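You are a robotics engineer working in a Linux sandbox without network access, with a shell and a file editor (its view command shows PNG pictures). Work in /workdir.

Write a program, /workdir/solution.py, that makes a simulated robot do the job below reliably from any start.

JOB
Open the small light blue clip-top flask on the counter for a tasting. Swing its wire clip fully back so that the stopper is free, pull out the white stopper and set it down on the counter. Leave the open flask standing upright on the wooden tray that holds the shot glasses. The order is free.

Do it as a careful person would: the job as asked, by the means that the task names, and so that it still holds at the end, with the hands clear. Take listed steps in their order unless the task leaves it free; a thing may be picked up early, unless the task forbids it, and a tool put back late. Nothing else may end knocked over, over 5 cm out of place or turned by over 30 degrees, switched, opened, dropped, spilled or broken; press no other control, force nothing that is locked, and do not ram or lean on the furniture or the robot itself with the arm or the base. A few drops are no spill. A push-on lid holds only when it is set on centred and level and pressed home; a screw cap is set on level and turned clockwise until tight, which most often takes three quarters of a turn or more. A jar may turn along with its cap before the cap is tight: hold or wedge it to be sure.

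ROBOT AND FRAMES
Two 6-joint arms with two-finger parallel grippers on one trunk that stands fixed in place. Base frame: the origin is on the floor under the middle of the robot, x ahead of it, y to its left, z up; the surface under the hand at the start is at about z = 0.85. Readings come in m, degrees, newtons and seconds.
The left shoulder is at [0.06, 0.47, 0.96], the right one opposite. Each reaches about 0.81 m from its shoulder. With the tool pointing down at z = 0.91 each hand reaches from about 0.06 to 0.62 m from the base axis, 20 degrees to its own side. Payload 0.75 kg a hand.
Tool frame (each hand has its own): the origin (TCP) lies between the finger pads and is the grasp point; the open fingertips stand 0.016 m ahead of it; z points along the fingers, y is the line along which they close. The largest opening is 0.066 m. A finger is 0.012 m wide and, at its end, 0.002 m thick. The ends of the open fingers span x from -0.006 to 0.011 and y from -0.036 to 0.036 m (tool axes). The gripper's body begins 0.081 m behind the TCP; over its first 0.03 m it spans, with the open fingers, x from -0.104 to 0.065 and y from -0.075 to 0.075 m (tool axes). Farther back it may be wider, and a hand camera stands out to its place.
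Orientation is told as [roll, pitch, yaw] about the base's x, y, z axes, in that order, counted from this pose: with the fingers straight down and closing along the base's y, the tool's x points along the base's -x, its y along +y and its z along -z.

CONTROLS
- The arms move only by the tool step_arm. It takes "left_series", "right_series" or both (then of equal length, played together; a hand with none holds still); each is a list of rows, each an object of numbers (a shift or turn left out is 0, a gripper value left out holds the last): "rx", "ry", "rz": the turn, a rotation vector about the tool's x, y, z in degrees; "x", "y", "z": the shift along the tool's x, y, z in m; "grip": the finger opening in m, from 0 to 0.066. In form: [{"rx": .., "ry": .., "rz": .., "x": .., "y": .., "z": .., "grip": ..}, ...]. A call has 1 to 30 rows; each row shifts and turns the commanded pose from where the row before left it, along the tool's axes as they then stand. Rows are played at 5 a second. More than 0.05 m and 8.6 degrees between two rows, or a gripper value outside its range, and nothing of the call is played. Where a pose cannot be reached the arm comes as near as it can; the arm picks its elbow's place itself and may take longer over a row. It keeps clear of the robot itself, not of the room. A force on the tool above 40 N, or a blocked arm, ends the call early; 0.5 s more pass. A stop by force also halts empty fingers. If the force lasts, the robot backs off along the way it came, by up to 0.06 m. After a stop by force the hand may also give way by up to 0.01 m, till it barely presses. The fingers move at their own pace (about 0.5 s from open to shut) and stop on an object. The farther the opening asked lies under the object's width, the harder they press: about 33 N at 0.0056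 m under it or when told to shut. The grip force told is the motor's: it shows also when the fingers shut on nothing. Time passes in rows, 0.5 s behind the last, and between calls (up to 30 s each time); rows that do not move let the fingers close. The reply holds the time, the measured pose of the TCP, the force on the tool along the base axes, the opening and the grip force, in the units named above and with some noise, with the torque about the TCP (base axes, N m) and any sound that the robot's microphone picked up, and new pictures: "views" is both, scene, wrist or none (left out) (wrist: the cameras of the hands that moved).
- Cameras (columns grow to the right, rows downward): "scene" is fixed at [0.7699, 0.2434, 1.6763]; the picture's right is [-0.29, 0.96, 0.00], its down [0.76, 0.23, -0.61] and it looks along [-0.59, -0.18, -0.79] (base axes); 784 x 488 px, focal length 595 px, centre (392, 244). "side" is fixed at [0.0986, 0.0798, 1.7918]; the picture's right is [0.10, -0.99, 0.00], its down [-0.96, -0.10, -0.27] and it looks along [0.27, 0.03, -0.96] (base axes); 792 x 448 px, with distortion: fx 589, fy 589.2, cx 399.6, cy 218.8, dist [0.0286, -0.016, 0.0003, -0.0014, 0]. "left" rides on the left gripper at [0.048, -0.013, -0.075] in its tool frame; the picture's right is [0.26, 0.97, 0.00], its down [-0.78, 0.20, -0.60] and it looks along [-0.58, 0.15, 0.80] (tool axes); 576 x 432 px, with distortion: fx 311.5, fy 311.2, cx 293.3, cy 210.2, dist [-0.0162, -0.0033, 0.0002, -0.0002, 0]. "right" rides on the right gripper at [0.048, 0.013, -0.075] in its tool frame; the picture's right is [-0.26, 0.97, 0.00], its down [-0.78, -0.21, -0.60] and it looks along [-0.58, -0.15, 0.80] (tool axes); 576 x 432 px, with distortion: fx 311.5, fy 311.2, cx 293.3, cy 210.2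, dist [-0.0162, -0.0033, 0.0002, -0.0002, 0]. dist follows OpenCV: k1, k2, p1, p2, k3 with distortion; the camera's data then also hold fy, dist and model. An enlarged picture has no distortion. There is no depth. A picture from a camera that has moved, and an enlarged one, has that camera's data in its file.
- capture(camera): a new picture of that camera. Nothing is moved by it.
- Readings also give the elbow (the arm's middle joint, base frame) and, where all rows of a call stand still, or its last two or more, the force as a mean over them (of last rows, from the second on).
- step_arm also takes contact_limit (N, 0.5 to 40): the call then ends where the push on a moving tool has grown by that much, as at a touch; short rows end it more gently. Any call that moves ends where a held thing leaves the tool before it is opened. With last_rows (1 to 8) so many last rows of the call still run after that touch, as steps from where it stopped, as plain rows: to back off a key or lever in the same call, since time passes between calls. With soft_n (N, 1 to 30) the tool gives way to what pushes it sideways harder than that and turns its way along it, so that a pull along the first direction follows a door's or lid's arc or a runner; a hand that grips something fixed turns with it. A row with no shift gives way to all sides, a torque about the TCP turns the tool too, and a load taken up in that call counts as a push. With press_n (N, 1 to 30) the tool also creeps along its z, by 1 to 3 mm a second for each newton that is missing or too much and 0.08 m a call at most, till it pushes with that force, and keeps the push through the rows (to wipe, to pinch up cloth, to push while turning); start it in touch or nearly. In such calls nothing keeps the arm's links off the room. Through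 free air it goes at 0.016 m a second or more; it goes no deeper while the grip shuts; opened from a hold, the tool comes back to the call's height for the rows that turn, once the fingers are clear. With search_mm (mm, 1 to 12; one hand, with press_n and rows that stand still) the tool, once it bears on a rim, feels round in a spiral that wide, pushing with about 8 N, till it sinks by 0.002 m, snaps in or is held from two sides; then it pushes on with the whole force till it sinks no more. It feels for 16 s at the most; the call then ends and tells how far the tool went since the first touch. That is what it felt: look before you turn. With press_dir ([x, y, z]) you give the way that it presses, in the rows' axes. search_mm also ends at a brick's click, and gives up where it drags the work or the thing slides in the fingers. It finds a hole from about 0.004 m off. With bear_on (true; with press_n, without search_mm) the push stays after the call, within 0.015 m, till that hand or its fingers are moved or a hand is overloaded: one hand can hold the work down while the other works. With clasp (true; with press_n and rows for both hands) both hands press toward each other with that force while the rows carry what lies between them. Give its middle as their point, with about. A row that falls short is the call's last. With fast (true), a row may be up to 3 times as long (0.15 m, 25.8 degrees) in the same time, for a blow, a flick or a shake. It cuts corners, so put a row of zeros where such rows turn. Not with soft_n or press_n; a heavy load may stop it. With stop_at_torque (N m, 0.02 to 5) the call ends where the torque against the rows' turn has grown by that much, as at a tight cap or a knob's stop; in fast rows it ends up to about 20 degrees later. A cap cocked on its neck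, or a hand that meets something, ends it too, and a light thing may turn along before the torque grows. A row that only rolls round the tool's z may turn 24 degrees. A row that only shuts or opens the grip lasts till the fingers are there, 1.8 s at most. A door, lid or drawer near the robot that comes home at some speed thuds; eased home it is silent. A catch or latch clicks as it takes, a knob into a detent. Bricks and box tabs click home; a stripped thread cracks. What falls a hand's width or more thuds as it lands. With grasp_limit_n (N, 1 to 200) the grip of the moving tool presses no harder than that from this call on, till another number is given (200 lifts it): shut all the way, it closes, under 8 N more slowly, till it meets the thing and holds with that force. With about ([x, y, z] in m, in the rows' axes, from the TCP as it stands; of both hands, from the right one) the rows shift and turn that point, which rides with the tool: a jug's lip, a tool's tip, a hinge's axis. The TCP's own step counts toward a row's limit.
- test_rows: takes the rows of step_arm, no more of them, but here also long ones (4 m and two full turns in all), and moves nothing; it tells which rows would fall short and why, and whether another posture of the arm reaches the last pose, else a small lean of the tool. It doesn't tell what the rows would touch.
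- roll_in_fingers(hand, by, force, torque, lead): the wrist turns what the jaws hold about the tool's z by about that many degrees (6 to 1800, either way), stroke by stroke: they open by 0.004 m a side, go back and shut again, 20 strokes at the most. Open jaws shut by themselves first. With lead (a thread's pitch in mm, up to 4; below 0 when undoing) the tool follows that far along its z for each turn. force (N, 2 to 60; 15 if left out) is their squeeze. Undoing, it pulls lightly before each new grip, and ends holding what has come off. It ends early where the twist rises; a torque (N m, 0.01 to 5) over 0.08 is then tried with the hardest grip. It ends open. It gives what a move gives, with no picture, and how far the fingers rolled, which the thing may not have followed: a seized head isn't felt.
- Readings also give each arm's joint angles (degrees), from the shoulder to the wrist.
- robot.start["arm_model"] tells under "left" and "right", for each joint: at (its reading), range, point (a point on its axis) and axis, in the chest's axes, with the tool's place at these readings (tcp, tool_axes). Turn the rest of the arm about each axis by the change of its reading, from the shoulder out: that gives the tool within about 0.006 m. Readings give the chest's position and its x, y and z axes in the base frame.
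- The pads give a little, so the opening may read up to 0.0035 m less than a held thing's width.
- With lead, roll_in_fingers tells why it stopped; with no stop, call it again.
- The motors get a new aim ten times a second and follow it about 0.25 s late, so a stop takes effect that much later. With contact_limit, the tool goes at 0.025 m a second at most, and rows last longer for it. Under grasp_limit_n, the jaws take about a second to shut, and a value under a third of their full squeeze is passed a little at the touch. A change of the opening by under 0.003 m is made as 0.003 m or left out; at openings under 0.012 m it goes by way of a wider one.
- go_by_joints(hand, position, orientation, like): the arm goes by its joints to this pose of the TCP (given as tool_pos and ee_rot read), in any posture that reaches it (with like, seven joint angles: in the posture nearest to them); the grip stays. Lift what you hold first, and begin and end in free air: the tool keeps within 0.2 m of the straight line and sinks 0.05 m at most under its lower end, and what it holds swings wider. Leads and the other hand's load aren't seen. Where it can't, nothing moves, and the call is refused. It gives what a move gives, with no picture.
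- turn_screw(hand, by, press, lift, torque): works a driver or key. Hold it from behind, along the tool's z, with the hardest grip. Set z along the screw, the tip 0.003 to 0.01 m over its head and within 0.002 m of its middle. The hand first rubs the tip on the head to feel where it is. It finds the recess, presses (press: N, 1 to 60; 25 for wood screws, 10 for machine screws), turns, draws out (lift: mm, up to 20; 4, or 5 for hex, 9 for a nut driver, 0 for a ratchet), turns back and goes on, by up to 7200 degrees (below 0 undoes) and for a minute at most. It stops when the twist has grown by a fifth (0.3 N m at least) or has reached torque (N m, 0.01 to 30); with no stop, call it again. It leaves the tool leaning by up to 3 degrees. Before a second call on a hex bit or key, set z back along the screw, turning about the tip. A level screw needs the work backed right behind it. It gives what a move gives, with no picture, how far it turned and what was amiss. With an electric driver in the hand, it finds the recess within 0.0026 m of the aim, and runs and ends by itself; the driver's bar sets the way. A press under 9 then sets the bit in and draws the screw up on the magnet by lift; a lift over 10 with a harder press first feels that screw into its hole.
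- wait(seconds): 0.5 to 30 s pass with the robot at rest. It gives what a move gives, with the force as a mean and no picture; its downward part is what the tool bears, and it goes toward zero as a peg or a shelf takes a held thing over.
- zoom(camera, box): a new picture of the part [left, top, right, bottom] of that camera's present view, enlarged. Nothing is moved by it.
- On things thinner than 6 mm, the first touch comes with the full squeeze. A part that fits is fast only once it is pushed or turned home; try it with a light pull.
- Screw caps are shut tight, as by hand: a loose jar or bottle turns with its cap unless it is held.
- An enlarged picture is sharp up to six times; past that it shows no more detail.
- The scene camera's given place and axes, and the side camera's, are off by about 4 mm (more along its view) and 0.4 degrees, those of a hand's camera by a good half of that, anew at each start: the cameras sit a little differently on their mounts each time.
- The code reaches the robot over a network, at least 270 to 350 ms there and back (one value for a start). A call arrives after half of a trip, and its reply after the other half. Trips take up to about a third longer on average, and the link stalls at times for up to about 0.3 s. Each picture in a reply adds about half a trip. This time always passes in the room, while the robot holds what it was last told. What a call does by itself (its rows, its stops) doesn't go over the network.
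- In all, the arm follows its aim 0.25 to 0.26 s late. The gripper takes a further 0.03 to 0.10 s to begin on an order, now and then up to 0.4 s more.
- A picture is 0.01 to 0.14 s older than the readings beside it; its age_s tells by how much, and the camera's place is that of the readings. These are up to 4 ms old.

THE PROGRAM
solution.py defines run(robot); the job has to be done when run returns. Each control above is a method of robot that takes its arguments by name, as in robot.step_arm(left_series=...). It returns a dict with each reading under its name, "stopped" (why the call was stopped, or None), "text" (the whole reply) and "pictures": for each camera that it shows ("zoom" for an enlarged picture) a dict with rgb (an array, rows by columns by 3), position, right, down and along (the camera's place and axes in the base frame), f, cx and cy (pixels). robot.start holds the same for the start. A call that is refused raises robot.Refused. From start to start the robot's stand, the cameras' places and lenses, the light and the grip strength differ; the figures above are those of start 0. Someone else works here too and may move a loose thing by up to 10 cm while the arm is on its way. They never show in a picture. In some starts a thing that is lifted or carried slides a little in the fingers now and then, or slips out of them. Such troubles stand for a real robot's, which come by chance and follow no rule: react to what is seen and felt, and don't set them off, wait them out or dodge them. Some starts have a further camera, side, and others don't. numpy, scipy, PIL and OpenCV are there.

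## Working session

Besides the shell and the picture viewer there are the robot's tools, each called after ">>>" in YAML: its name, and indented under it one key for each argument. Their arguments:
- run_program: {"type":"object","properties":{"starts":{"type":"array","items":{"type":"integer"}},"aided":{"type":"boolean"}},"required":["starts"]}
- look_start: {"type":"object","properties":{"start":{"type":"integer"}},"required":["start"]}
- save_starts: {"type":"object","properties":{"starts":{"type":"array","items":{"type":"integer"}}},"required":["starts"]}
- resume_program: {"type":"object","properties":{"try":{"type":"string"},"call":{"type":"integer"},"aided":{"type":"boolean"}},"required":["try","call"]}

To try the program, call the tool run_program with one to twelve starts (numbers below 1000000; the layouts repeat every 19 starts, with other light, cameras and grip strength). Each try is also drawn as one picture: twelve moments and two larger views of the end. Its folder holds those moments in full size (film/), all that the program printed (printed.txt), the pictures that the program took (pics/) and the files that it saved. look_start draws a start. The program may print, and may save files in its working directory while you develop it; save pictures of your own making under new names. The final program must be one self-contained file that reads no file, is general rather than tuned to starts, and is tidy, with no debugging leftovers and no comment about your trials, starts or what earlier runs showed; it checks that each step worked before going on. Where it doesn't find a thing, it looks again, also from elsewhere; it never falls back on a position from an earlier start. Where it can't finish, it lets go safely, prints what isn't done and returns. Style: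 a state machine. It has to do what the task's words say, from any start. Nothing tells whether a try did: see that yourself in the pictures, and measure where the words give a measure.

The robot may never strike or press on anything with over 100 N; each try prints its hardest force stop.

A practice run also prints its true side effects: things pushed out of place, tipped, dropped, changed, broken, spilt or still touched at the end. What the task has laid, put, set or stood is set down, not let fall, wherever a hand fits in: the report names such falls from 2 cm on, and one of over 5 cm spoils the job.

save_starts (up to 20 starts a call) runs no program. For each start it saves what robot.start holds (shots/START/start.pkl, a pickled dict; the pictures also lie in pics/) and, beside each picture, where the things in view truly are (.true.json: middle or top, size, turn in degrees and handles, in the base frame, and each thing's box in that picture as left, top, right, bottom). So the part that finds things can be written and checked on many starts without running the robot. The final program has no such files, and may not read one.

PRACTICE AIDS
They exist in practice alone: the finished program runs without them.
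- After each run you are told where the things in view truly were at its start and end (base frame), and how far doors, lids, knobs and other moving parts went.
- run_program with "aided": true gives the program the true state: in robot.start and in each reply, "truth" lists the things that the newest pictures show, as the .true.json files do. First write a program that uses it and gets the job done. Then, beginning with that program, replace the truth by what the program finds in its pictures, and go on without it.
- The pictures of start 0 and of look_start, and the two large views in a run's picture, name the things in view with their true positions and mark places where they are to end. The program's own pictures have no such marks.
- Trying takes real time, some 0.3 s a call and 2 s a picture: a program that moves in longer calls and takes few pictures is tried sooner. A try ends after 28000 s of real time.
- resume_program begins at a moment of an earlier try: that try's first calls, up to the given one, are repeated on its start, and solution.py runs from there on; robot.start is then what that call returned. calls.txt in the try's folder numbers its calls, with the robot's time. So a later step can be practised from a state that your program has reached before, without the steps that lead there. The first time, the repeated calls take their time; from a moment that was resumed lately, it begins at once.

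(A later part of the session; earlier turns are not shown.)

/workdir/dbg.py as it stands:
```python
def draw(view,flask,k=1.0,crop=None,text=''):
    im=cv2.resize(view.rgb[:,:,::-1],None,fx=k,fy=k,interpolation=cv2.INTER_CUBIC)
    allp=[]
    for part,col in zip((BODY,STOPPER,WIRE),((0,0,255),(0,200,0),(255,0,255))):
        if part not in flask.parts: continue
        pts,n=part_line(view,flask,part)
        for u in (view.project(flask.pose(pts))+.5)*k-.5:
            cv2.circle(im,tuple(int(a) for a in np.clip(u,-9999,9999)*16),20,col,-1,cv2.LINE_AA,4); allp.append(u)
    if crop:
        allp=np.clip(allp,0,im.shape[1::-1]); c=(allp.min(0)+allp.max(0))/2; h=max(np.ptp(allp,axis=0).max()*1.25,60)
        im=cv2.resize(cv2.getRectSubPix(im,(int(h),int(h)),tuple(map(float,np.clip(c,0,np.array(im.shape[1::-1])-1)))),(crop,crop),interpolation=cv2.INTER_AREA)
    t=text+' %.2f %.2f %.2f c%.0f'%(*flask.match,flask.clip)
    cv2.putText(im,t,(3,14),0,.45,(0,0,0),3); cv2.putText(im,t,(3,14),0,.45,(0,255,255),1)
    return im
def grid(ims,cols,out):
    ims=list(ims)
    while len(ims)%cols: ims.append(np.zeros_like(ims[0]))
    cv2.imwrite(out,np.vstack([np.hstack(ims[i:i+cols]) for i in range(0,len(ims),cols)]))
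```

```bash
cd /workdir && sed -n 1,340p src/e_job.py
```

```text
# ---------------------------------------------------------------- the job

@dataclass(frozen=True)
class Stance:
    """A tool's place at the flask, in mm, with y counted toward the arm's own side, and its aim in degrees.

    skew is the least angle between the tool's heading and the arm's; it keeps the wrist from going straight.
    """
    x: float
    y: float
    z: float
    dip: float
    twist: float = 0.0
    skew: float = 0.0

    def at(self, arm, back=0.0, flask=None):
        """The pose for this arm, drawn back from the flask's axis by a distance."""
        frame = flask or arm.flask.pose
        side = np.sign(frame.inverse()(arm.chain.shoulder)[1])
        heading = -side * (90.0 + self.twist)
        skew = wrap(frame.heading + heading - heading_of(frame.p - arm.chain.shoulder))
        if abs(skew) < self.skew:
            frame = frame @ upright(0.0, 0.0, 0.0, np.copysign(self.skew, skew - self.twist) - skew)
        return frame @ Pose(MM * np.array([self.x, side * self.y, self.z]) - back * level(heading),
                            aim(heading, self.dip))

    def aimed(self, arm, axes, back=0.0):
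        """The pose for this arm, turned about the part that it works on until the tool has these axes."""
        pose, anchor = self.at(arm), arm.flask.pose(min(self.z * MM, STOPPER_Z) * UP)
        return pose.turned(axes @ pose.R.T, anchor).shifted(-back * level(heading_of(axes[:, 2])))


AT_NECK = Stance(-2.0, -16.0, 116.0, dip=28.0, twist=8.0, skew=17.0)
AT_BODY = Stance(1.0, 9.0, 93.5, dip=28.0, twist=8.0, skew=17.0)
OVER_CATCH = Stance(24.5, 11.0, 174.0, dip=45.0)
AT_STOPPER = Stance(0.0, 5.0, 153.5, dip=45.0)
OVERLOOK = Stance(0.0, 35.0, 178.0, dip=45.0)
OVER_FALLEN = Stance(16.0, 0.0, 72.0, dip=18.0, twist=90.0)
FINGERTIP = np.array([0.008, 0.0, 0.016])
BELLY = 0.058 * UP
BODY_OPENING = 0.0285
CATCH_OPENING = 0.058
STOPPER_OPENING = RAKE_OPENING = 0.04
CLIP_FREE = 10.0
CLIP_BACK = 81.0
TRAVEL_Z = 1.07
CARRY_LIFT = TRAY_HEIGHT + 0.022
LOW_LIFT = 0.035
ROCKING_TIME = 2.0
PICK_REACH, WORK_REACH, PULL_REACH = 0.41, 0.66, 0.72
# Uncertainties of an estimate of the flask, in the terms of varied().
UNSURE = np.array([12.0, 12.0, 12.0, 4.0, 4.0, 3.0, 2.0])
JOSTLED = np.array([5.0, 5.0, 4.0, 3.0, 3.0, 5.0, 5.0])
IN_HAND = np.array([4.0, 4.0, 4.0, 3.0, 3.0, 1.0, 1.0])
NEAR = np.array([3.0, 3.0, 3.0, 2.0, 2.0, 2.0, 2.0])
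STEADY = np.array([3.0, 3.0, 3.0, 0.7, 0.7, 1.0, 2.0])


class State(Enum):
    """The steps of the job; each value names the method that does it and returns the next state."""
    SURVEY = "survey"
    APPROACH = "approach"
    HOLD_NECK = "hold_neck"
    PRESENT = "present"
    RELEASE_CATCH = "release_catch"
    HOLD_BODY = "hold_body"
    SWING_CLIP = "swing_clip"
    CARRY = "carry"
    STEADY_FLASK = "steady_flask"
    PULL_STOPPER = "pull_stopper"
    LAY_STOPPER = "lay_stopper"
    LEAVE_FLASK = "leave_flask"
    RECOVER = "recover"
    STAND_UP = "stand_up"
    DRAW_NEARER = "draw_nearer"
    TURN_ON_TRAY = "turn_on_tray"
    SEEK_STOPPER = "seek_stopper"
    DONE = "done"


class Job:
    MOST_VISITS = 10

    def __init__(self, robot):
        self.failures = (Trouble, robot.Refused, cv2.error, np.linalg.LinAlgError)
        self.rig = Rig(robot)
        self.holder, self.opener = self.arms = tuple(self.rig.arms.values())
        self.views, self.surveyed, self.misses = {}, [], []
        self.tray = self.stopper_spot = None
        self.standing = self.held = None
        self.body_grip = AT_BODY
        self.clip = 0.0
        self.stopper_out = self.stopper_laid = self.flask_left = self.pick_failed = False

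    def run(self):
        state, visits, reason = State.SURVEY, Counter(), "a step had no effect"
        while state is not State.DONE and visits[state] < self.MOST_VISITS:
            visits[state] += 1
            try:
                state = getattr(self, state.value)()
            except self.failures as failure:
                state, reason = State.RECOVER, failure
        if state is not State.DONE:
            self.give_up()
        parts = {"the clip is not swung back": self.clip_back, "the stopper is not out": self.stopper_out,
                 "the stopper is not seen on the counter": self.stopper_laid,
                 "the open flask is not left standing on the tray": self.flask_left}
        if not all(parts.values()):
            print(f"Not finished ({reason}):", "; ".join(part for part, done in parts.items() if not done))

    def give_up(self):
        for arm in (self.opener, self.holder):
            try:
                self.clear(arm)
            except self.failures as failure:
                print(f"The {arm.side} hand could not be drawn back: {failure}")

    # ------------------------------------------------------------ the usual states

    def survey(self):
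        """Finds the tray and the flask."""
        tray = None
        for views in self.vantages():
            tray = tray or find_tray(views.values(), self.tray)
            if tray:
                self.tray = tray
                self.holder.flask = flask = self.spot_flask(views)
                if flask:
                    return State.APPROACH if flask.pose.tilt < 30.0 else State.STAND_UP
        raise Trouble(f"the {'flask' if tray else 'tray'} is not to be seen")

    def approach(self):
        """Brings the holder up to the flask, and makes sure that the flask has not been moved meanwhile."""
        holder = self.holder
        self.travel(holder, AT_NECK.at(holder, back=0.1))
        again = self.spot_flask(self.overview())
        if again and norm(again.top - holder.flask.top) > 0.02:
            holder.flask = again
            return State.APPROACH if again.pose.tilt < 30.0 else State.RECOVER
        flask = self.look(holder, UNSURE, reach=0.06)
        holder.flask = facing(flask, charm_way(self.rig.view(holder.side), flask.pose) + 0.2 * flask.pose.R[:, 0])
        holder.move(AT_NECK.at(holder, back=0.05))
        self.look(holder, NEAR, clip=True)
        return State.HOLD_NECK if self.clip < CLIP_FREE else State.HOLD_BODY

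    def hold_neck(self):
        self.take_flask(AT_NECK)
        return State.PRESENT

    def present(self):
        """Brings the opener over the held flask; first moves the flask if it stands badly for what is left to do."""
        opener = self.opener
        opener.flask = Flask(self.sighted())
        axes = OVERLOOK.at(opener).R
        if not self.suits_both(opener.flask.pose):
            axes = self.easy_axes() if self.clip > 50.0 else None
        if axes is None:
            self.bring_to_middle()
            opener.flask = Flask(self.sighted())
            axes = OVERLOOK.at(opener).R
        opener.grip(CATCH_OPENING)
        self.travel(opener, OVERLOOK.aimed(opener, axes, back=0.06))
        self.look(opener, UNSURE, reach=0.08)
        return State.RELEASE_CATCH if self.clip < CLIP_FREE else State.SWING_CLIP

    def release_catch(self):
        """Sets a fingertip on the stopper behind the clip's bar, and pushes harder until the bar gives way."""
        holder, opener = self.arms
        opener.move(OVER_CATCH.at(opener, back=0.03))
        self.look(opener, NEAR)
        self.home_in(opener, OVER_CATCH)
        if not opener.touch_down(0.014):
            raise Trouble("the fingertip missed the stopper")
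        forward = opener.flask.pose.R[:, 0]
        # Along an arm its joints' friction bears most of the load, so less of that part is commanded.
        push, brace = (forward - 0.6 * (forward @ arm.outward) * arm.outward for arm in (opener, holder))
        self.strain([(force * push - (2.0 + 0.1 * force) * UP, -force * brace - 3.0 * UP)
                     for force in np.arange(6.0, 37.0, 2.5)], 0.015 * forward)
        opener.move(opener.pose.shifted(0.015 * UP - 0.003 * forward),
                    OVERLOOK.at(opener, back=0.02).shifted(0.01 * UP))
        self.straighten()
        self.look(opener, JOSTLED, reach=0.04, clip=True)
        return State.HOLD_NECK if self.clip < CLIP_FREE else State.HOLD_BODY

    def hold_body(self):
        """Takes the flask under the clip's pivot, which leaves the clip its whole way."""
        presented = self.holder.holding
        self.take_body()
        if presented:
            return State.SWING_CLIP
        return self.after_clip() if self.clip_back else State.PRESENT

    def swing_clip(self):
        """Leads the clip round to its stop with one finger, which starts just clear of the stopper's rim."""
        opener = self.opener
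        opener.grip(STOPPER_OPENING)
        axes = OVERLOOK.at(opener).R if self.clip < 50.0 else opener.goal.R
        opener.move(OVERLOOK.aimed(opener, axes))
        frame = self.look(opener, JOSTLED, reach=0.04, clip=True).pose
        if self.clip < CLIP_FREE:
            raise Trouble("the clip is on its catch")
        before = self.clip
        finger = axes @ FINGERTIP - 0.5 * STOPPER_OPENING * np.sign(axes[:, 1] @ frame.R[:, 0]) * axes[:, 1]
        side = np.sign(frame.inverse()(opener.chain.shoulder)[1])
        angles = np.linspace(min(self.clip, 65.0) - 13.0, CLIP_OPEN + 10.0, 9)
        tips = clip_point(angles, np.interp(angles, (0.0, 25.0, 45.0), (0.0305, 0.033, 0.03)),
                          side * np.interp(angles, (22.0, 50.0), (1.1, 0.2)))
        path = [Pose(tip - finger, axes) for tip in frame(tips)]
        opener.move(path[0].shifted(0.006 * UP), within=0.002)
        if self.clip < 28.0 and opener.touch_down(0.01, LIGHT_TOUCH):
            rise = opener.pose.p[2] + 0.002 - path[0].p[2]
            path = [pose.shifted(rise * share * UP) for pose, share in zip(path, np.linspace(1.0, 0.0, len(path)))]
        if opener.feel(*path):
            opener.touch_down(0.014, LIGHT_TOUCH)
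        opener.move(opener.pose.backed(0.012).shifted(0.018 * UP), OVERLOOK.aimed(opener, axes))
        self.look(opener, NEAR, clip=True)
        if self.clip > CLIP_BACK:
            return self.after_clip()
        if self.clip > before + 5.0 or self.clip < 50.0:
            return State.SWING_CLIP
        self.body_grip = replace(AT_BODY, z=max(self.body_grip.z - 2.0, AT_BODY.z - 4.0))
        return State.HOLD_BODY

    def carry(self):
        """Stands the flask on the tray, as near to its middle as the opener's reach allows."""
        self.park(self.opener)
        foot = self.sighted().p
        self.lift_flask(CARRY_LIFT)
        for _ in range(3):
            before = self.tray
            toward = self.opener.chain.shoulder - before.p
            spot = before.p + np.clip(norm(toward) - PULL_REACH, 0.04, 0.11) * level(heading_of(toward))
            goal = self.carried(foot, spot)
            self.move_flask(goal.shifted(CARRY_LIFT * UP))
            self.tray = find_tray(self.overview().values(), before) or before
            if norm(self.tray.p - before.p) < 0.015:
                break
        self.set_down(goal.shifted(TRAY_FLOOR * UP))
        if beyond_tray(self.tray, self.sighted().p) > -0.015:
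            raise Trouble("the flask has missed the tray")
        return State.STEADY_FLASK

    def steady_flask(self):
        """Lets the flask settle, sees whether the clip has stayed back, and takes a new grip."""
        self.take_body(clip=True)
        return self.after_clip() if self.clip_back else State.PRESENT

    def pull_stopper(self):
        """Grips the stopper's head and pulls against the holder, harder and harder, until it comes up."""
        opener = self.opener
        opener.flask = Flask(self.sighted())
        axes = self.easy_axes()
        if axes is None:
            self.bring_to_middle()
            return State.PULL_STOPPER
        opener.grip(STOPPER_OPENING)
        self.travel(opener, AT_STOPPER.aimed(opener, axes, back=0.06).backed(0.02))
        self.look(opener, UNSURE, reach=0.06)
        opener.move(AT_STOPPER.aimed(opener, axes, back=0.02).backed(0.015))
        self.look(opener, JOSTLED, clip=True)
        if not self.clip_back:
            return State.SWING_CLIP
        self.home_in(opener, AT_STOPPER)
        if not opener.grasp():
            raise Trouble("the fingers missed the stopper")
        if not self.strain([(force * UP, -0.9 * force * UP) for force in np.arange(8.0, 54.0, 3.0)], 0.012 * UP):
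            raise Trouble("the stopper does not come out")
        if not opener.holding:
            raise Trouble("the fingers slid off the stopper")
        self.stopper_out = True
        return State.LAY_STOPPER

    def lay_stopper(self):
        """Sets the stopper down on a bare place of the counter, and sees whether it is there."""
        opener = self.opener
        spot = self.bare_spot(np.linalg.norm(COUNTER - self.holder.flask.pose.p - [0.0, 0.02, 0.0], axis=2) > 0.14)
        self.stopper_spot = spot + 0.01 * UP
        dip = np.clip(np.degrees(np.arcsin(-opener.pose.R[2, 2])), 38.0, 45.0)
        over = Pose(spot + 0.05 * UP, aim(1.3 * heading_of(spot - opener.chain.shoulder), dip))
        high = max(opener.pose.p[2] + 0.01, COUNTER_Z + 0.19)
        opener.move(raised(opener.pose, high), raised(over, high - 0.04), over)
        if not (opener.holding and opener.touch_down(0.06)):
            raise Trouble("the stopper has not been set down")
        opener.let_go(slack=0.02)
        self.park(opener)
        self.stopper_laid = find_stopper(self.overview().values(), self.stopper_spot, 0.08) is not None
        return self.after_clip()

    def leave_flask(self):
        """Lets the flask go, and sees whether it has stayed upright with its clip back."""
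        holder = self.holder
        self.park(self.opener)
        holder.let_go()
        holder.move(holder.pose.shifted(-0.022 * level(heading_of(holder.pose.R[:, 2]))), speed=0.04)
        if (self.standing.inverse() @ self.look(holder, JOSTLED, clip=True).pose).tilt > 12.0:
            raise Trouble("the flask has not stayed upright")
        if not self.clip_back:
            raise Trouble("the clip has not stayed back")
        self.park(holder)
        self.flask_left = True
        return State.DONE if self.stopper_laid else State.SEEK_STOPPER

    def after_clip(self):
        """The next state while the flask is held with its clip back."""
        if not self.on_tray:
            return State.CARRY
        return State.LEAVE_FLASK if self.stopper_out else State.PULL_STOPPER

    # ------------------------------------------------------------ the states after a mishap

    def recover(self):
        """Goes on with a stopper that is in hand; else clears the hands, so that all can be looked at afresh."""
        self.rig.relax(*self.arms)
        if self.stopper_out and not self.stopper_laid and self.opener.holding:
            return State.LAY_STOPPER
        self.clear(self.opener)
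        self.clear(self.holder)
        return State.DONE if self.flask_left else State.SURVEY

    def stand_up(self):
        """Takes the fallen flask from above, turns it upright and stands it between the arms."""
        self.holder.flask = self.opener.flask = facing(self.holder.flask, UP)
        choice = self.easiest([(arm, OVER_FALLEN.at(arm).backed(0.05)) for arm in self.arms])
        if self.on_tray and (self.pick_failed or not choice):
            return State.TURN_ON_TRAY
        if not choice:
            return State.DRAW_NEARER
        arm = choice[0]
        held = self.pick_fallen(arm, OVER_FALLEN)
        goal = upright(*self.middle(), 160.0 if arm is self.holder else 180.0)
        arm.go(goal.shifted(0.13 * UP) @ held.inverse(), roll_first=True)
        arm.move(goal.shifted(LOW_LIFT * UP) @ held.inverse())
        guess = Flask(arm.pose @ held, self.clip, self.parts)
        flask = best_of(rough_fit(view, guess, 2.0 * UNSURE, 0.04) for view in self.close_ups(guess))
        if flask.seen:
            arm.move(arm.pose.turned(righting(flask.pose.R[:, 2]), arm.pose.p))
        self.clear(arm)
        return State.SURVEY

    def draw_nearer(self):
```

```bash
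cd /workdir && sed -n 340,670p src/e_job.py
```

```text
    def draw_nearer(self):
        """Sets the opener's fingertips down behind a flask that lies too far out, and rakes it in."""
        opener = self.opener
        belly = opener.flask.pose(BELLY)
        outward = heading_of(belly - opener.chain.shoulder)
        square = outward + wrap(4.0 * (heading_of(opener.flask.pose.R[:, 2]) - outward)) / 4.0
        farthest = belly + 0.06 * level(square)
        choice = self.easiest([(opener, Pose(farthest, aim(square, dip))) for dip in (70, 60, 50, 40)])
        if not choice:
            raise Trouble("the fallen flask is out of reach")
        axes = choice[1].R
        opener.go(raised(Pose(belly, axes).backed(0.11), COUNTER_Z + 0.12))
        opener.move(Pose(self.look(opener, UNSURE, reach=0.06).pose(BELLY), axes).backed(0.07))
        behind = Pose(self.look(opener, JOSTLED).pose(BELLY) + 0.055 * level(square) - axes @ FINGERTIP, axes)
        opener.grip(RAKE_OPENING)
        opener.move(behind.shifted(0.04 * UP), behind.shifted(0.01 * UP))
        opener.touch_down(0.035, LIGHT_TOUCH)
        opener.stay()
        spot = self.bare_spot(opener.chain.reach(COUNTER) < PICK_REACH, aside=-0.15) + 0.025 * level(outward)
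        start, end = opener.goal, Pose(np.append(spot[:2], opener.goal.p[2]), aim(outward, 70.0))
        opener.feel(*(start.toward(end, share) for share in np.linspace(0.1, 1.0, 10)))
        opener.move(opener.pose.shifted(0.015 * level(outward) + 0.05 * UP))
        self.clear(opener)
        return State.SURVEY

    def turn_on_tray(self):
        """Lays a flask that has fallen on the tray down again so that the holder can stand it up."""
        holder = self.holder
        stances = [replace(OVER_FALLEN, z=55.0, dip=dip) for dip in (0.0, -12.0, -24.0, -36.0)]
        choice = self.easiest([(holder, stance.at(holder), stance) for stance in stances])
        if not choice:
            raise Trouble("the fallen flask is out of reach")
        held = self.pick_fallen(holder, choice[2])
        spot = self.tray.p + 0.05 * level(heading_of(self.opener.chain.shoulder - self.tray.p)) + 0.05 * UP
        bend = holder.chain.bend
        goal = max((upright(*spot, heading) @ LYING @ HALF_ROUND for heading in range(-180, 180, 30)),
                   key=lambda pose: min(bend(pose @ held.inverse()), bend(OVER_FALLEN.at(holder, flask=pose))))
        holder.go(goal.shifted(0.07 * UP - 0.03 * holder.outward) @ held.inverse())
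        holder.move(goal @ held.inverse())
        self.clear(holder)
        return State.SURVEY

    def seek_stopper(self):
        """Looks again, more widely and from more places, for a stopper that was not seen at its spot."""
        for views in self.vantages():
            place = find_stopper(views.values(), self.stopper_spot, 0.2)
            if place is not None and beyond_tray(self.tray, place) > 0.01:
                self.stopper_laid = True
                return State.DONE
        raise Trouble("the stopper is lost")

    # ------------------------------------------------------------ looking

    @property
    def parts(self):
        return (BODY,) if self.stopper_out else (BODY, STOPPER)

    @property
    def on_tray(self):
        return beyond_tray(self.tray, self.holder.flask.pose(BELLY)) < 0.0

    @property
    def clip_back(self):
        """Whether the clip was last seen at its stop; without the stopper to go by, its angle is less sure."""
        return self.clip > CLIP_BACK - 5.0 * self.stopper_out

    def overview(self):
        return {camera: self.rig.view(camera) for camera in self.rig.fixed}

    def vantages(self):
        """Yields the fixed cameras' pictures with the arms out of the way, then with a hand's from several places."""
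        for arm in self.arms:
            self.park(arm)
        self.views = self.overview()
        self.surveyed += self.views.values()
        yield self.views
        for arm, y in ((self.opener, -0.15), (self.holder, 0.15), (self.holder, 0.3)):
            arm.move(Pose(np.array([0.28, y, 1.11]), TOOL_DOWN))
            yield {**self.overview(), arm.side: self.rig.view(arm.side)}
            self.park(arm)

    def spot_flask(self, views):
        """The flask, standing or lying, as these cameras agree best on it; or None."""
        found = []
        for camera, view in views.items():
            standing, fallen = standing_map(view), fallen_map(view)
            if max(standing.max(), fallen.max()) > 0.25:
                close = self.rig.close_up(camera, view, best_cell(standing) + 0.07 * UP, 0.13)
                fits = (standing_fit(close, self.stood_at(best_cell(standing), 0.0)),
                        fallen_fit(close, Flask(upright(*best_cell(fallen), 0.0), self.clip, self.parts)))
                found += [(fit, charm_way(close, fit.pose)) for fit in fits if fit.seen]
        groups = [[entry for entry in found if norm(entry[0].top - fit.top) < 0.03] for fit, _ in found]
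        if not groups:
            return None
        fits, ways = zip(*max(groups, key=lambda group: sum(self.credit(fit) for fit, _ in group)))
        return facing(best_of(fits), sum(ways))

    def credit(self, flask):
        """How far a fit is believed: less for each time that a hand's camera has looked there in vain."""
        return flask.score * 0.7 ** sum(norm(top - flask.top) < 0.03 for top in self.misses)

    def stood_at(self, place, heading):
        """The flask as it would stand at this place, on the counter or on the tray."""
        floor = COUNTER_Z + TRAY_FLOOR * (beyond_tray(self.tray, place) < 0.0)
        return Flask(upright(*place[:2], floor, heading), self.clip, self.parts + (WIRE,))

    def close_ups(self, flask):
        return [self.rig.close_up(camera, view, flask.pose(0.08 * UP), 0.11) for camera, view in self.views.items()]

    def sighted(self):
        """Where the held flask stands by the fixed cameras, or else by the holder's own estimate."""
        guess = self.stood_at(self.holder.flask.top, self.holder.flask.pose.heading)
        fits = [standing_fit(view, guess, [guess.pose.heading]) for view in self.close_ups(guess)]
        tops = [fit.top for fit in fits if fit.seen] or [guess.top]
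        return guess.pose.shifted((np.mean(tops, axis=0) - guess.top) * [1.0, 1.0, 0.0])

    def look(self, arm, spread, reach=0.02, clip=False):
        """Renews an arm's estimate of the flask with its camera; with clip, also the clip's angle."""
        wire_known = not (clip or arm.holding or arm.flask.pose.tilt > 30.0)
        view = self.rig.view(arm.side)
        flask = rough_fit(view, Flask(arm.flask.pose, self.clip, self.parts + (WIRE,) * wire_known), spread, reach)
        views = [view, self.rig.close_up(arm.side, view, flask.pose([0.006, 0.0, 0.125]), 0.045)]
        flask = fit_flask(views, flask, spread, (1.5, 1.0, 0.7, 0.5, 0.4))
        if not flask.seen:
            self.misses.append(arm.flask.top)
            raise Trouble(f"the {arm.side} camera does not find the flask where it was")
        if clip:
            flask = fit_clip(views, flask)
            if flask.match[WIRE] < 0.22:
                raise Trouble(f"the {arm.side} camera does not make out the clip")
            self.clip = float(np.clip(flask.clip, 0.0, CLIP_OPEN))
        arm.flask = flask
        return flask

    def look_in_hand(self):
        """Sees how the flask now sits in the holder's fingers."""
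        holder = self.holder
        if not holder.holding:
            raise Trouble("the flask has left the fingers")
        holder.flask = replace(holder.flask, pose=holder.pose @ self.held)
        self.held = holder.pose.inverse() @ self.look(holder, IN_HAND).pose

    def middle(self):
        """A bare place where both hands can work on the flask."""
        return self.bare_spot(np.maximum(*(arm.chain.reach(COUNTER) for arm in self.arms)) < WORK_REACH)

    def bare_spot(self, allowed, aside=0.0):
        """A bare place of the counter between the arms, clear of the tray and no nearer to the edge than that."""
        wish = 0.5 * (self.holder.chain.shoulder + self.opener.chain.shoulder) + [0.35, aside - 0.05, 0.0]
        safe = (beyond_tray(self.tray, COUNTER) > 0.09) & (COUNTER[..., 0] > self.tray.p[0] - TRAY_HALF[0])
        return free_spot(self.surveyed, wish, allowed & safe)

    # ------------------------------------------------------------ moving the hands

    @staticmethod
    def easiest(choices):
        """Of (arm, pose, ...) choices the first that is easy to reach, else the least stretched; or None."""
        bends = [min(arm.chain.bend(pose), EASY_BEND) for arm, pose, *_ in choices]
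        return choices[int(np.argmax(bends))] if max(bends) > LEAST_BEND else None

    def easy_axes(self):
        """Tool axes with which the opener reaches the flask's top, as steep as can be; None if it does not."""
        opener = self.opener
        heading = heading_of(opener.flask.top - opener.chain.shoulder) + 13.0
        choice = self.easiest([(opener, AT_STOPPER.aimed(opener, aim(heading, dip))) for dip in range(45, 12, -8)])
        return choice[1].R if choice else None

    @staticmethod
    def travel(arm, goal):
        """Goes to a pose by a way that lies above all that stands on the counter."""
        arm.move(raised(arm.pose, TRAVEL_Z), raised(goal, TRAVEL_Z), goal)

    @staticmethod
    def park(arm):
        """Draws an empty hand back and up, and out of the other's way."""
        if arm.pose.p[2] < TRAVEL_Z:
            back = arm.pose.backed(0.06)
            try:
                arm.move(back, raised(back, TRAVEL_Z).shifted(-0.02 * arm.outward))
            except Trouble:
                arm.move(raised(arm.pose, TRAVEL_Z).shifted(-0.1 * arm.outward))
        inward = -np.sign(arm.chain.shoulder[1])
        place = np.append(arm.chain.shoulder[:2] + [0.24, 0.2 * inward], TRAVEL_Z + 0.04)
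        arm.go(Pose(place, aim(70.0 * inward, 50.0)))

    def clear(self, arm):
        """Sets down what a hand holds, a lifted flask where it last stood, and parks the hand."""
        if arm.holding:
            if arm is self.holder and self.held:
                self.move_flask(raised(self.standing, (arm.pose @ self.held).p[2]))
            arm.touch_down(0.25)
            arm.let_go()
        else:
            arm.grip(WIDE_OPEN)
        if arm is self.holder:
            self.held = None
        self.park(arm)

    def home_in(self, arm, stance):
        """Moves and looks in turn until the tool has its place at the flask."""
        for share in (1.0, 0.8, 0.6, 0.6):
            place = arm.pose.toward(stance.aimed(arm, arm.pose.R), share).p
            arm.move(Pose(place, arm.goal.R), speed=0.05, within=0.0015)
            self.look(arm, STEADY)
            miss = norm(stance.aimed(arm, arm.pose.R).p - arm.pose.p)
            if miss < 0.002:
                break
        if miss > 0.004:
            raise Trouble(f"the {arm.side} hand does not get to its place at the flask")

    def strain(self, loads, travel):
        """Puts pairs of forces on the opener and the holder in turn; tells whether they parted by that travel."""
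        holder, opener = self.arms
        goal = opener.pose.p - holder.pose.p + travel
        holder.stay()
        opener.stay()
        with suppress(Trouble):
            for push, brace in loads:
                self.rig.play({opener: opener.bearing(push), holder: holder.bearing(brace)})
                if (opener.pose.p - holder.pose.p - goal) @ travel > 0.0:
                    break
        self.rig.relax(holder, opener)
        return (opener.pose.p - holder.pose.p - goal + 0.2 * travel) @ travel > 0.0

    # ------------------------------------------------------------ moving the flask

    def take_flask(self, stance, clip=False):
        """Closes the holder on the flask, anew if it holds it, and presses the flask lightly on what it stands on."""
        holder = self.holder
        if holder.holding:
            holder.let_go()
            self.rig.robot.wait(seconds=ROCKING_TIME)
            self.look(holder, JOSTLED)
        holder.move(stance.at(holder, back=0.01))
        self.look(holder, NEAR, clip=clip)
        self.home_in(holder, stance)
        self.standing = holder.flask.pose
        self.held = holder.pose.inverse() @ self.standing
        if not (holder.grasp() and holder.touch_down(0.015, LIGHT_TOUCH)):
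            raise Trouble("the fingers missed the flask")

    def take_body(self, clip=False):
        """Takes the flask by the body; higher up, if too wide an opening tells that a finger lies on the charm."""
        for _ in range(3):
            self.take_flask(self.body_grip, clip)
            if self.holder.opening < BODY_OPENING:
                break
            self.body_grip = replace(AT_BODY, z=min(self.body_grip.z + 1.0, AT_BODY.z + 3.0))

    def pick_fallen(self, arm, stance):
        """Lifts the fallen flask by its narrow sides; gives its pose in the tool's frame."""
        self.pick_failed = True
        arm.go(raised(stance.at(arm).backed(0.1).shifted(-0.02 * arm.outward), COUNTER_Z + 0.13))
        self.look(arm, UNSURE, reach=0.06)
        arm.move(stance.at(arm).backed(0.045))
        self.look(arm, JOSTLED)
        if not arm.feel(*(stance.at(arm).backed(back) for back in np.linspace(0.036, 0.004, 5))):
            raise Trouble("something is in the way to the fallen flask")
        self.home_in(arm, stance)
        arm.touch_down(0.02, LIGHT_TOUCH)
        arm.move(arm.pose.shifted(0.002 * UP))
        held = arm.pose.inverse() @ arm.flask.pose
        if not arm.grasp():
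            raise Trouble("the fingers missed the fallen flask")
        self.pick_failed = False
        arm.move(arm.pose.shifted(0.06 * UP), arm.pose.shifted(0.16 * UP - 0.07 * arm.outward))
        return held

    def move_flask(self, *poses):
        self.holder.move(*(pose @ self.held.inverse() for pose in poses), speed=0.06)

    def lift_flask(self, height):
        self.move_flask(self.standing.shifted(height * UP))
        self.look_in_hand()
        self.move_flask(self.standing.shifted(height * UP))

    def carried(self, foot, spot):
        """The standing pose moved from foot to spot, and turned with the waist so that the wrist keeps its posture."""
        shoulder = self.holder.chain.shoulder
        swing = turn((heading_of(spot - shoulder) - heading_of(foot - shoulder)) * UP)
        return self.standing.turned(swing, foot).shifted(spot - foot)

    def set_down(self, goal):
        self.move_flask(goal.shifted(LOW_LIFT * UP))
        self.look_in_hand()
        self.move_flask(goal.shifted(0.015 * UP))
        self.land(0.045, FIRM_TOUCH)

    def straighten(self):
        """Stands the flask at its place again after a push has moved it and turned it in the fingers."""
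        self.look_in_hand()
        lifted = self.standing.shifted(0.008 * UP)
        self.move_flask(Pose(np.append(self.holder.flask.pose.p[:2], lifted.p[2]), lifted.R), lifted)
        self.land(0.025, LIGHT_TOUCH)

    def land(self, depth, lag):
        """Lowers the held flask until it stands."""
        if not self.holder.touch_down(depth, lag):
            raise Trouble("the flask met nothing to stand on")
        self.standing = self.holder.pose @ self.held
        self.holder.flask = replace(self.holder.flask, pose=self.standing)

    def suits_both(self, pose):
        """Whether the hands can work on the flask from opposite sides where it stands."""
        bends = [arm.chain.bend(stance.at(arm, flask=pose)) for arm, stance in zip(self.arms, (AT_BODY, AT_STOPPER))]
        return abs(pose.R[0, 0]) > 0.9 and beyond_tray(self.tray, pose.p) > 0.06 and min(bends) > EASY_BEND

    def bring_to_middle(self):
        """Stands the flask on a bare place between the arms, with its hinge pointing from one to the other."""
        self.park(self.opener)
        foot, spot = self.sighted().p, self.middle()
        square = turn(-0.5 * wrap(2.0 * self.standing.heading) * UP)
        goal = Pose(self.carried(foot, spot).p, square @ self.standing.R)
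        simple = beyond_tray(self.tray, np.linspace(foot, spot)).min() > 0.05 and norm(turn_of(square)) < 20.0
        height = LOW_LIFT if simple else CARRY_LIFT
        self.lift_flask(height)
        self.move_flask(goal.shifted(height * UP))
        self.set_down(goal)
        if self.clip < CLIP_FREE:
            self.take_flask(AT_NECK)
        else:
            self.take_body()


def run(robot):
    Job(robot).run()
```

```bash
cd /workdir && cat t36.py; echo ------; cat t42.py; echo ------; cat mk.sh; echo ------; cat x_res.py; echo -----; ls runs/051_start77 | head -50; for r in 043 044 045 046 048 049 051; do echo $r $(ls runs/${r}_*/look*.pkl 2>/dev/null | wc -l); done; df -h /workdir | tail -1; nproc
```

```text
from t26 import *
def replay(f,**over):
    d,vs,old,tool=L(f); g=d['g']
    arm=types.SimpleNamespace(flask=g,side=d['side'],holding=d["opening"]<0.035)
    job=types.SimpleNamespace(misses=[],parts=(BODY,) if d['out'] else (BODY,STOPPER),clip=g.clip,rig=types.SimpleNamespace(view=lambda c:vs[0],close_up=lambda *a:vs[1]))
    k={**d['k'],**over}; spread=k.pop('spread',d['spread'])
    try: fl=Job.look(job,arm,spread,**k)
    except Trouble as e: print(e); fl=g
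    return fl,vs,g
if __name__=='__main__':
    ims=[]
    for f in sys.argv[1:]:
        r,n=f.split(':'); d,vs,old,tool=L('runs/%s/look%03d.pkl'%(r,int(n))); g=d['g']; parts=(BODY,) if d['out'] else (BODY,STOPPER)
        ims.append(draw(vs[0],g,2,400,'guess'))
        fl=rough_fit(vs[0],Flask(g.pose,g.clip,parts),d['spread'],d['k'].get('reach',.02)); ims.append(draw(vs[0],replace(fl,parts=parts+(WIRE,)),2,400,'rough'))
        fl=fit_flask(vs,fl,d['spread'],(1.5,1,.7,.5,.4)); ims.append(draw(vs[1],replace(fl,parts=parts+(WIRE,)),2,400,'fine'))
        fl=fit_clip(vs,fl); ims.append(draw(vs[1],fl,2,400,'clip'))
    grid(ims,4,'tmp/m.png')
------
from t26 import *
import re,multiprocessing as mp
def one(f):
    d,vs,old,tool=L(f); g=d['g']
    arm=types.SimpleNamespace(flask=g,side=d['side'],holding=d["opening"]<0.035)
    job=types.SimpleNamespace(misses=[],parts=(BODY,) if d['out'] else (BODY,STOPPER),clip=g.clip,rig=types.SimpleNamespace(view=lambda c:vs[0],close_up=lambda *a:vs[1]))
    try: fl=Job.look(job,arm,d['spread'],**d['k'])
    except Trouble as e: return f,99,None,0,d['side'],0
    return f,norm(fl.top-old.top)*1000,np.round(fl.match,2),job.clip-old.clip,d['side'],fl.match[STOPPER]
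if __name__=='__main__':
    fs=sorted(sum([glob.glob('runs/%s_start*/look*.pkl'%r) for r in sys.argv[1:]],[]))
    R=mp.Pool(2).map(one,fs,8); print(len(R))
    for r in R:
        if r[1]>1.5 or abs(r[3])>3 or (r[4]=='right' and r[5]<.4): print(r[0][5:],'%.1f'%r[1],r[2],'%.0f'%r[3],r[4])
------
cat src/[a-e]_*.py dbg.py x_spy.py "$@" > solution.py
------

import base64
def run(robot):
    s=Spy(robot); s.start=dict(robot.start); s.start.update(pickle.loads(base64.b64decode(MODEL)))
    s.start['pictures']={}
    for c in ('left','right','scene','side'):
        try: s.start['pictures'][c]=robot.capture(camera=c)['pictures'][c]
        except robot.Refused: pass
    j=Job(s); j.clip=85.0; j.MOST_VISITS=5; j.run(); log('END')
-----
calls.txt
film
film.png
log.txt
look013.pkl
look013.png
look017.pkl
look017.png
look020.pkl
look020.png
look023.pkl
look023.png
look033.pkl
look033.png
look036.pkl
look036.png
look063.pkl
look063.png
look067.pkl
look067.png
look070.pkl
look070.png
look073.pkl
look073.png
look083.pkl
look083.png
look086.pkl
look086.png
look113.pkl
look113.png
look117.pkl
look117.png
look120.pkl
look120.png
look123.pkl
look123.png
look133.pkl
look133.png
look136.pkl
look136.png
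pics
printed.txt
solution.py
043 26
044 23
045 245
046 215
048 180
049 29
051 18
/dev/vda        252G  4.5G   77G   6% /
2
```

```bash
cd /workdir && ls; ls tmp | head -80; cat x_dbg.py 2>/dev/null | head -150
```

```text
calls.sh
cl.py
dbg.py
e.py
e1.py
e10.py
e11.py
e12.py
e13.py
e14.py
e15.py
e16.py
e17.py
e18.py
e19.py
e2.py
e3.py
e4.py
e5.py
e6.py
e7.py
e8.py
e9.py
ed.py
lg.sh
lib0.py
lint.py
mk.sh
mkres.py
mont.py
old
pics
runs
seg.sh
sh.py
shots
sm.py
solution.py
src
src_v1
src_v2
src_v3
src_v4
src_v5
src_v6
src_v7
st.sh
start0
t1.py
t10.py
t11.py
t12.py
t13.py
t14.py
t15.py
t16.py
t17.py
t18.py
t19.py
t2.py
t20.py
t21.py
t22.py
t23.py
t24.py
t25.py
t26.py
t3.py
t30.py
t31.py
t32.py
t33.py
t34.py
t35.py
t36.py
t37.py
t38.py
t39.py
t4.py
t40.py
t41.py
t42.py
t43.py
t44.py
t45.py
t46.py
t5.py
t6.py
t7.py
t8.py
t9.py
tmp
util.py
x_blind.py
x_drop.py
x_log.py
x_look.py
x_res.py
x_spy.py
x_tail.py
xa.py
all_left0.png
all_left1.png
all_right0.png
all_right1.png
all_scene0.png
all_scene1.png
clean_1.py
clean_2.py
m.png
model.py
plans.py
```

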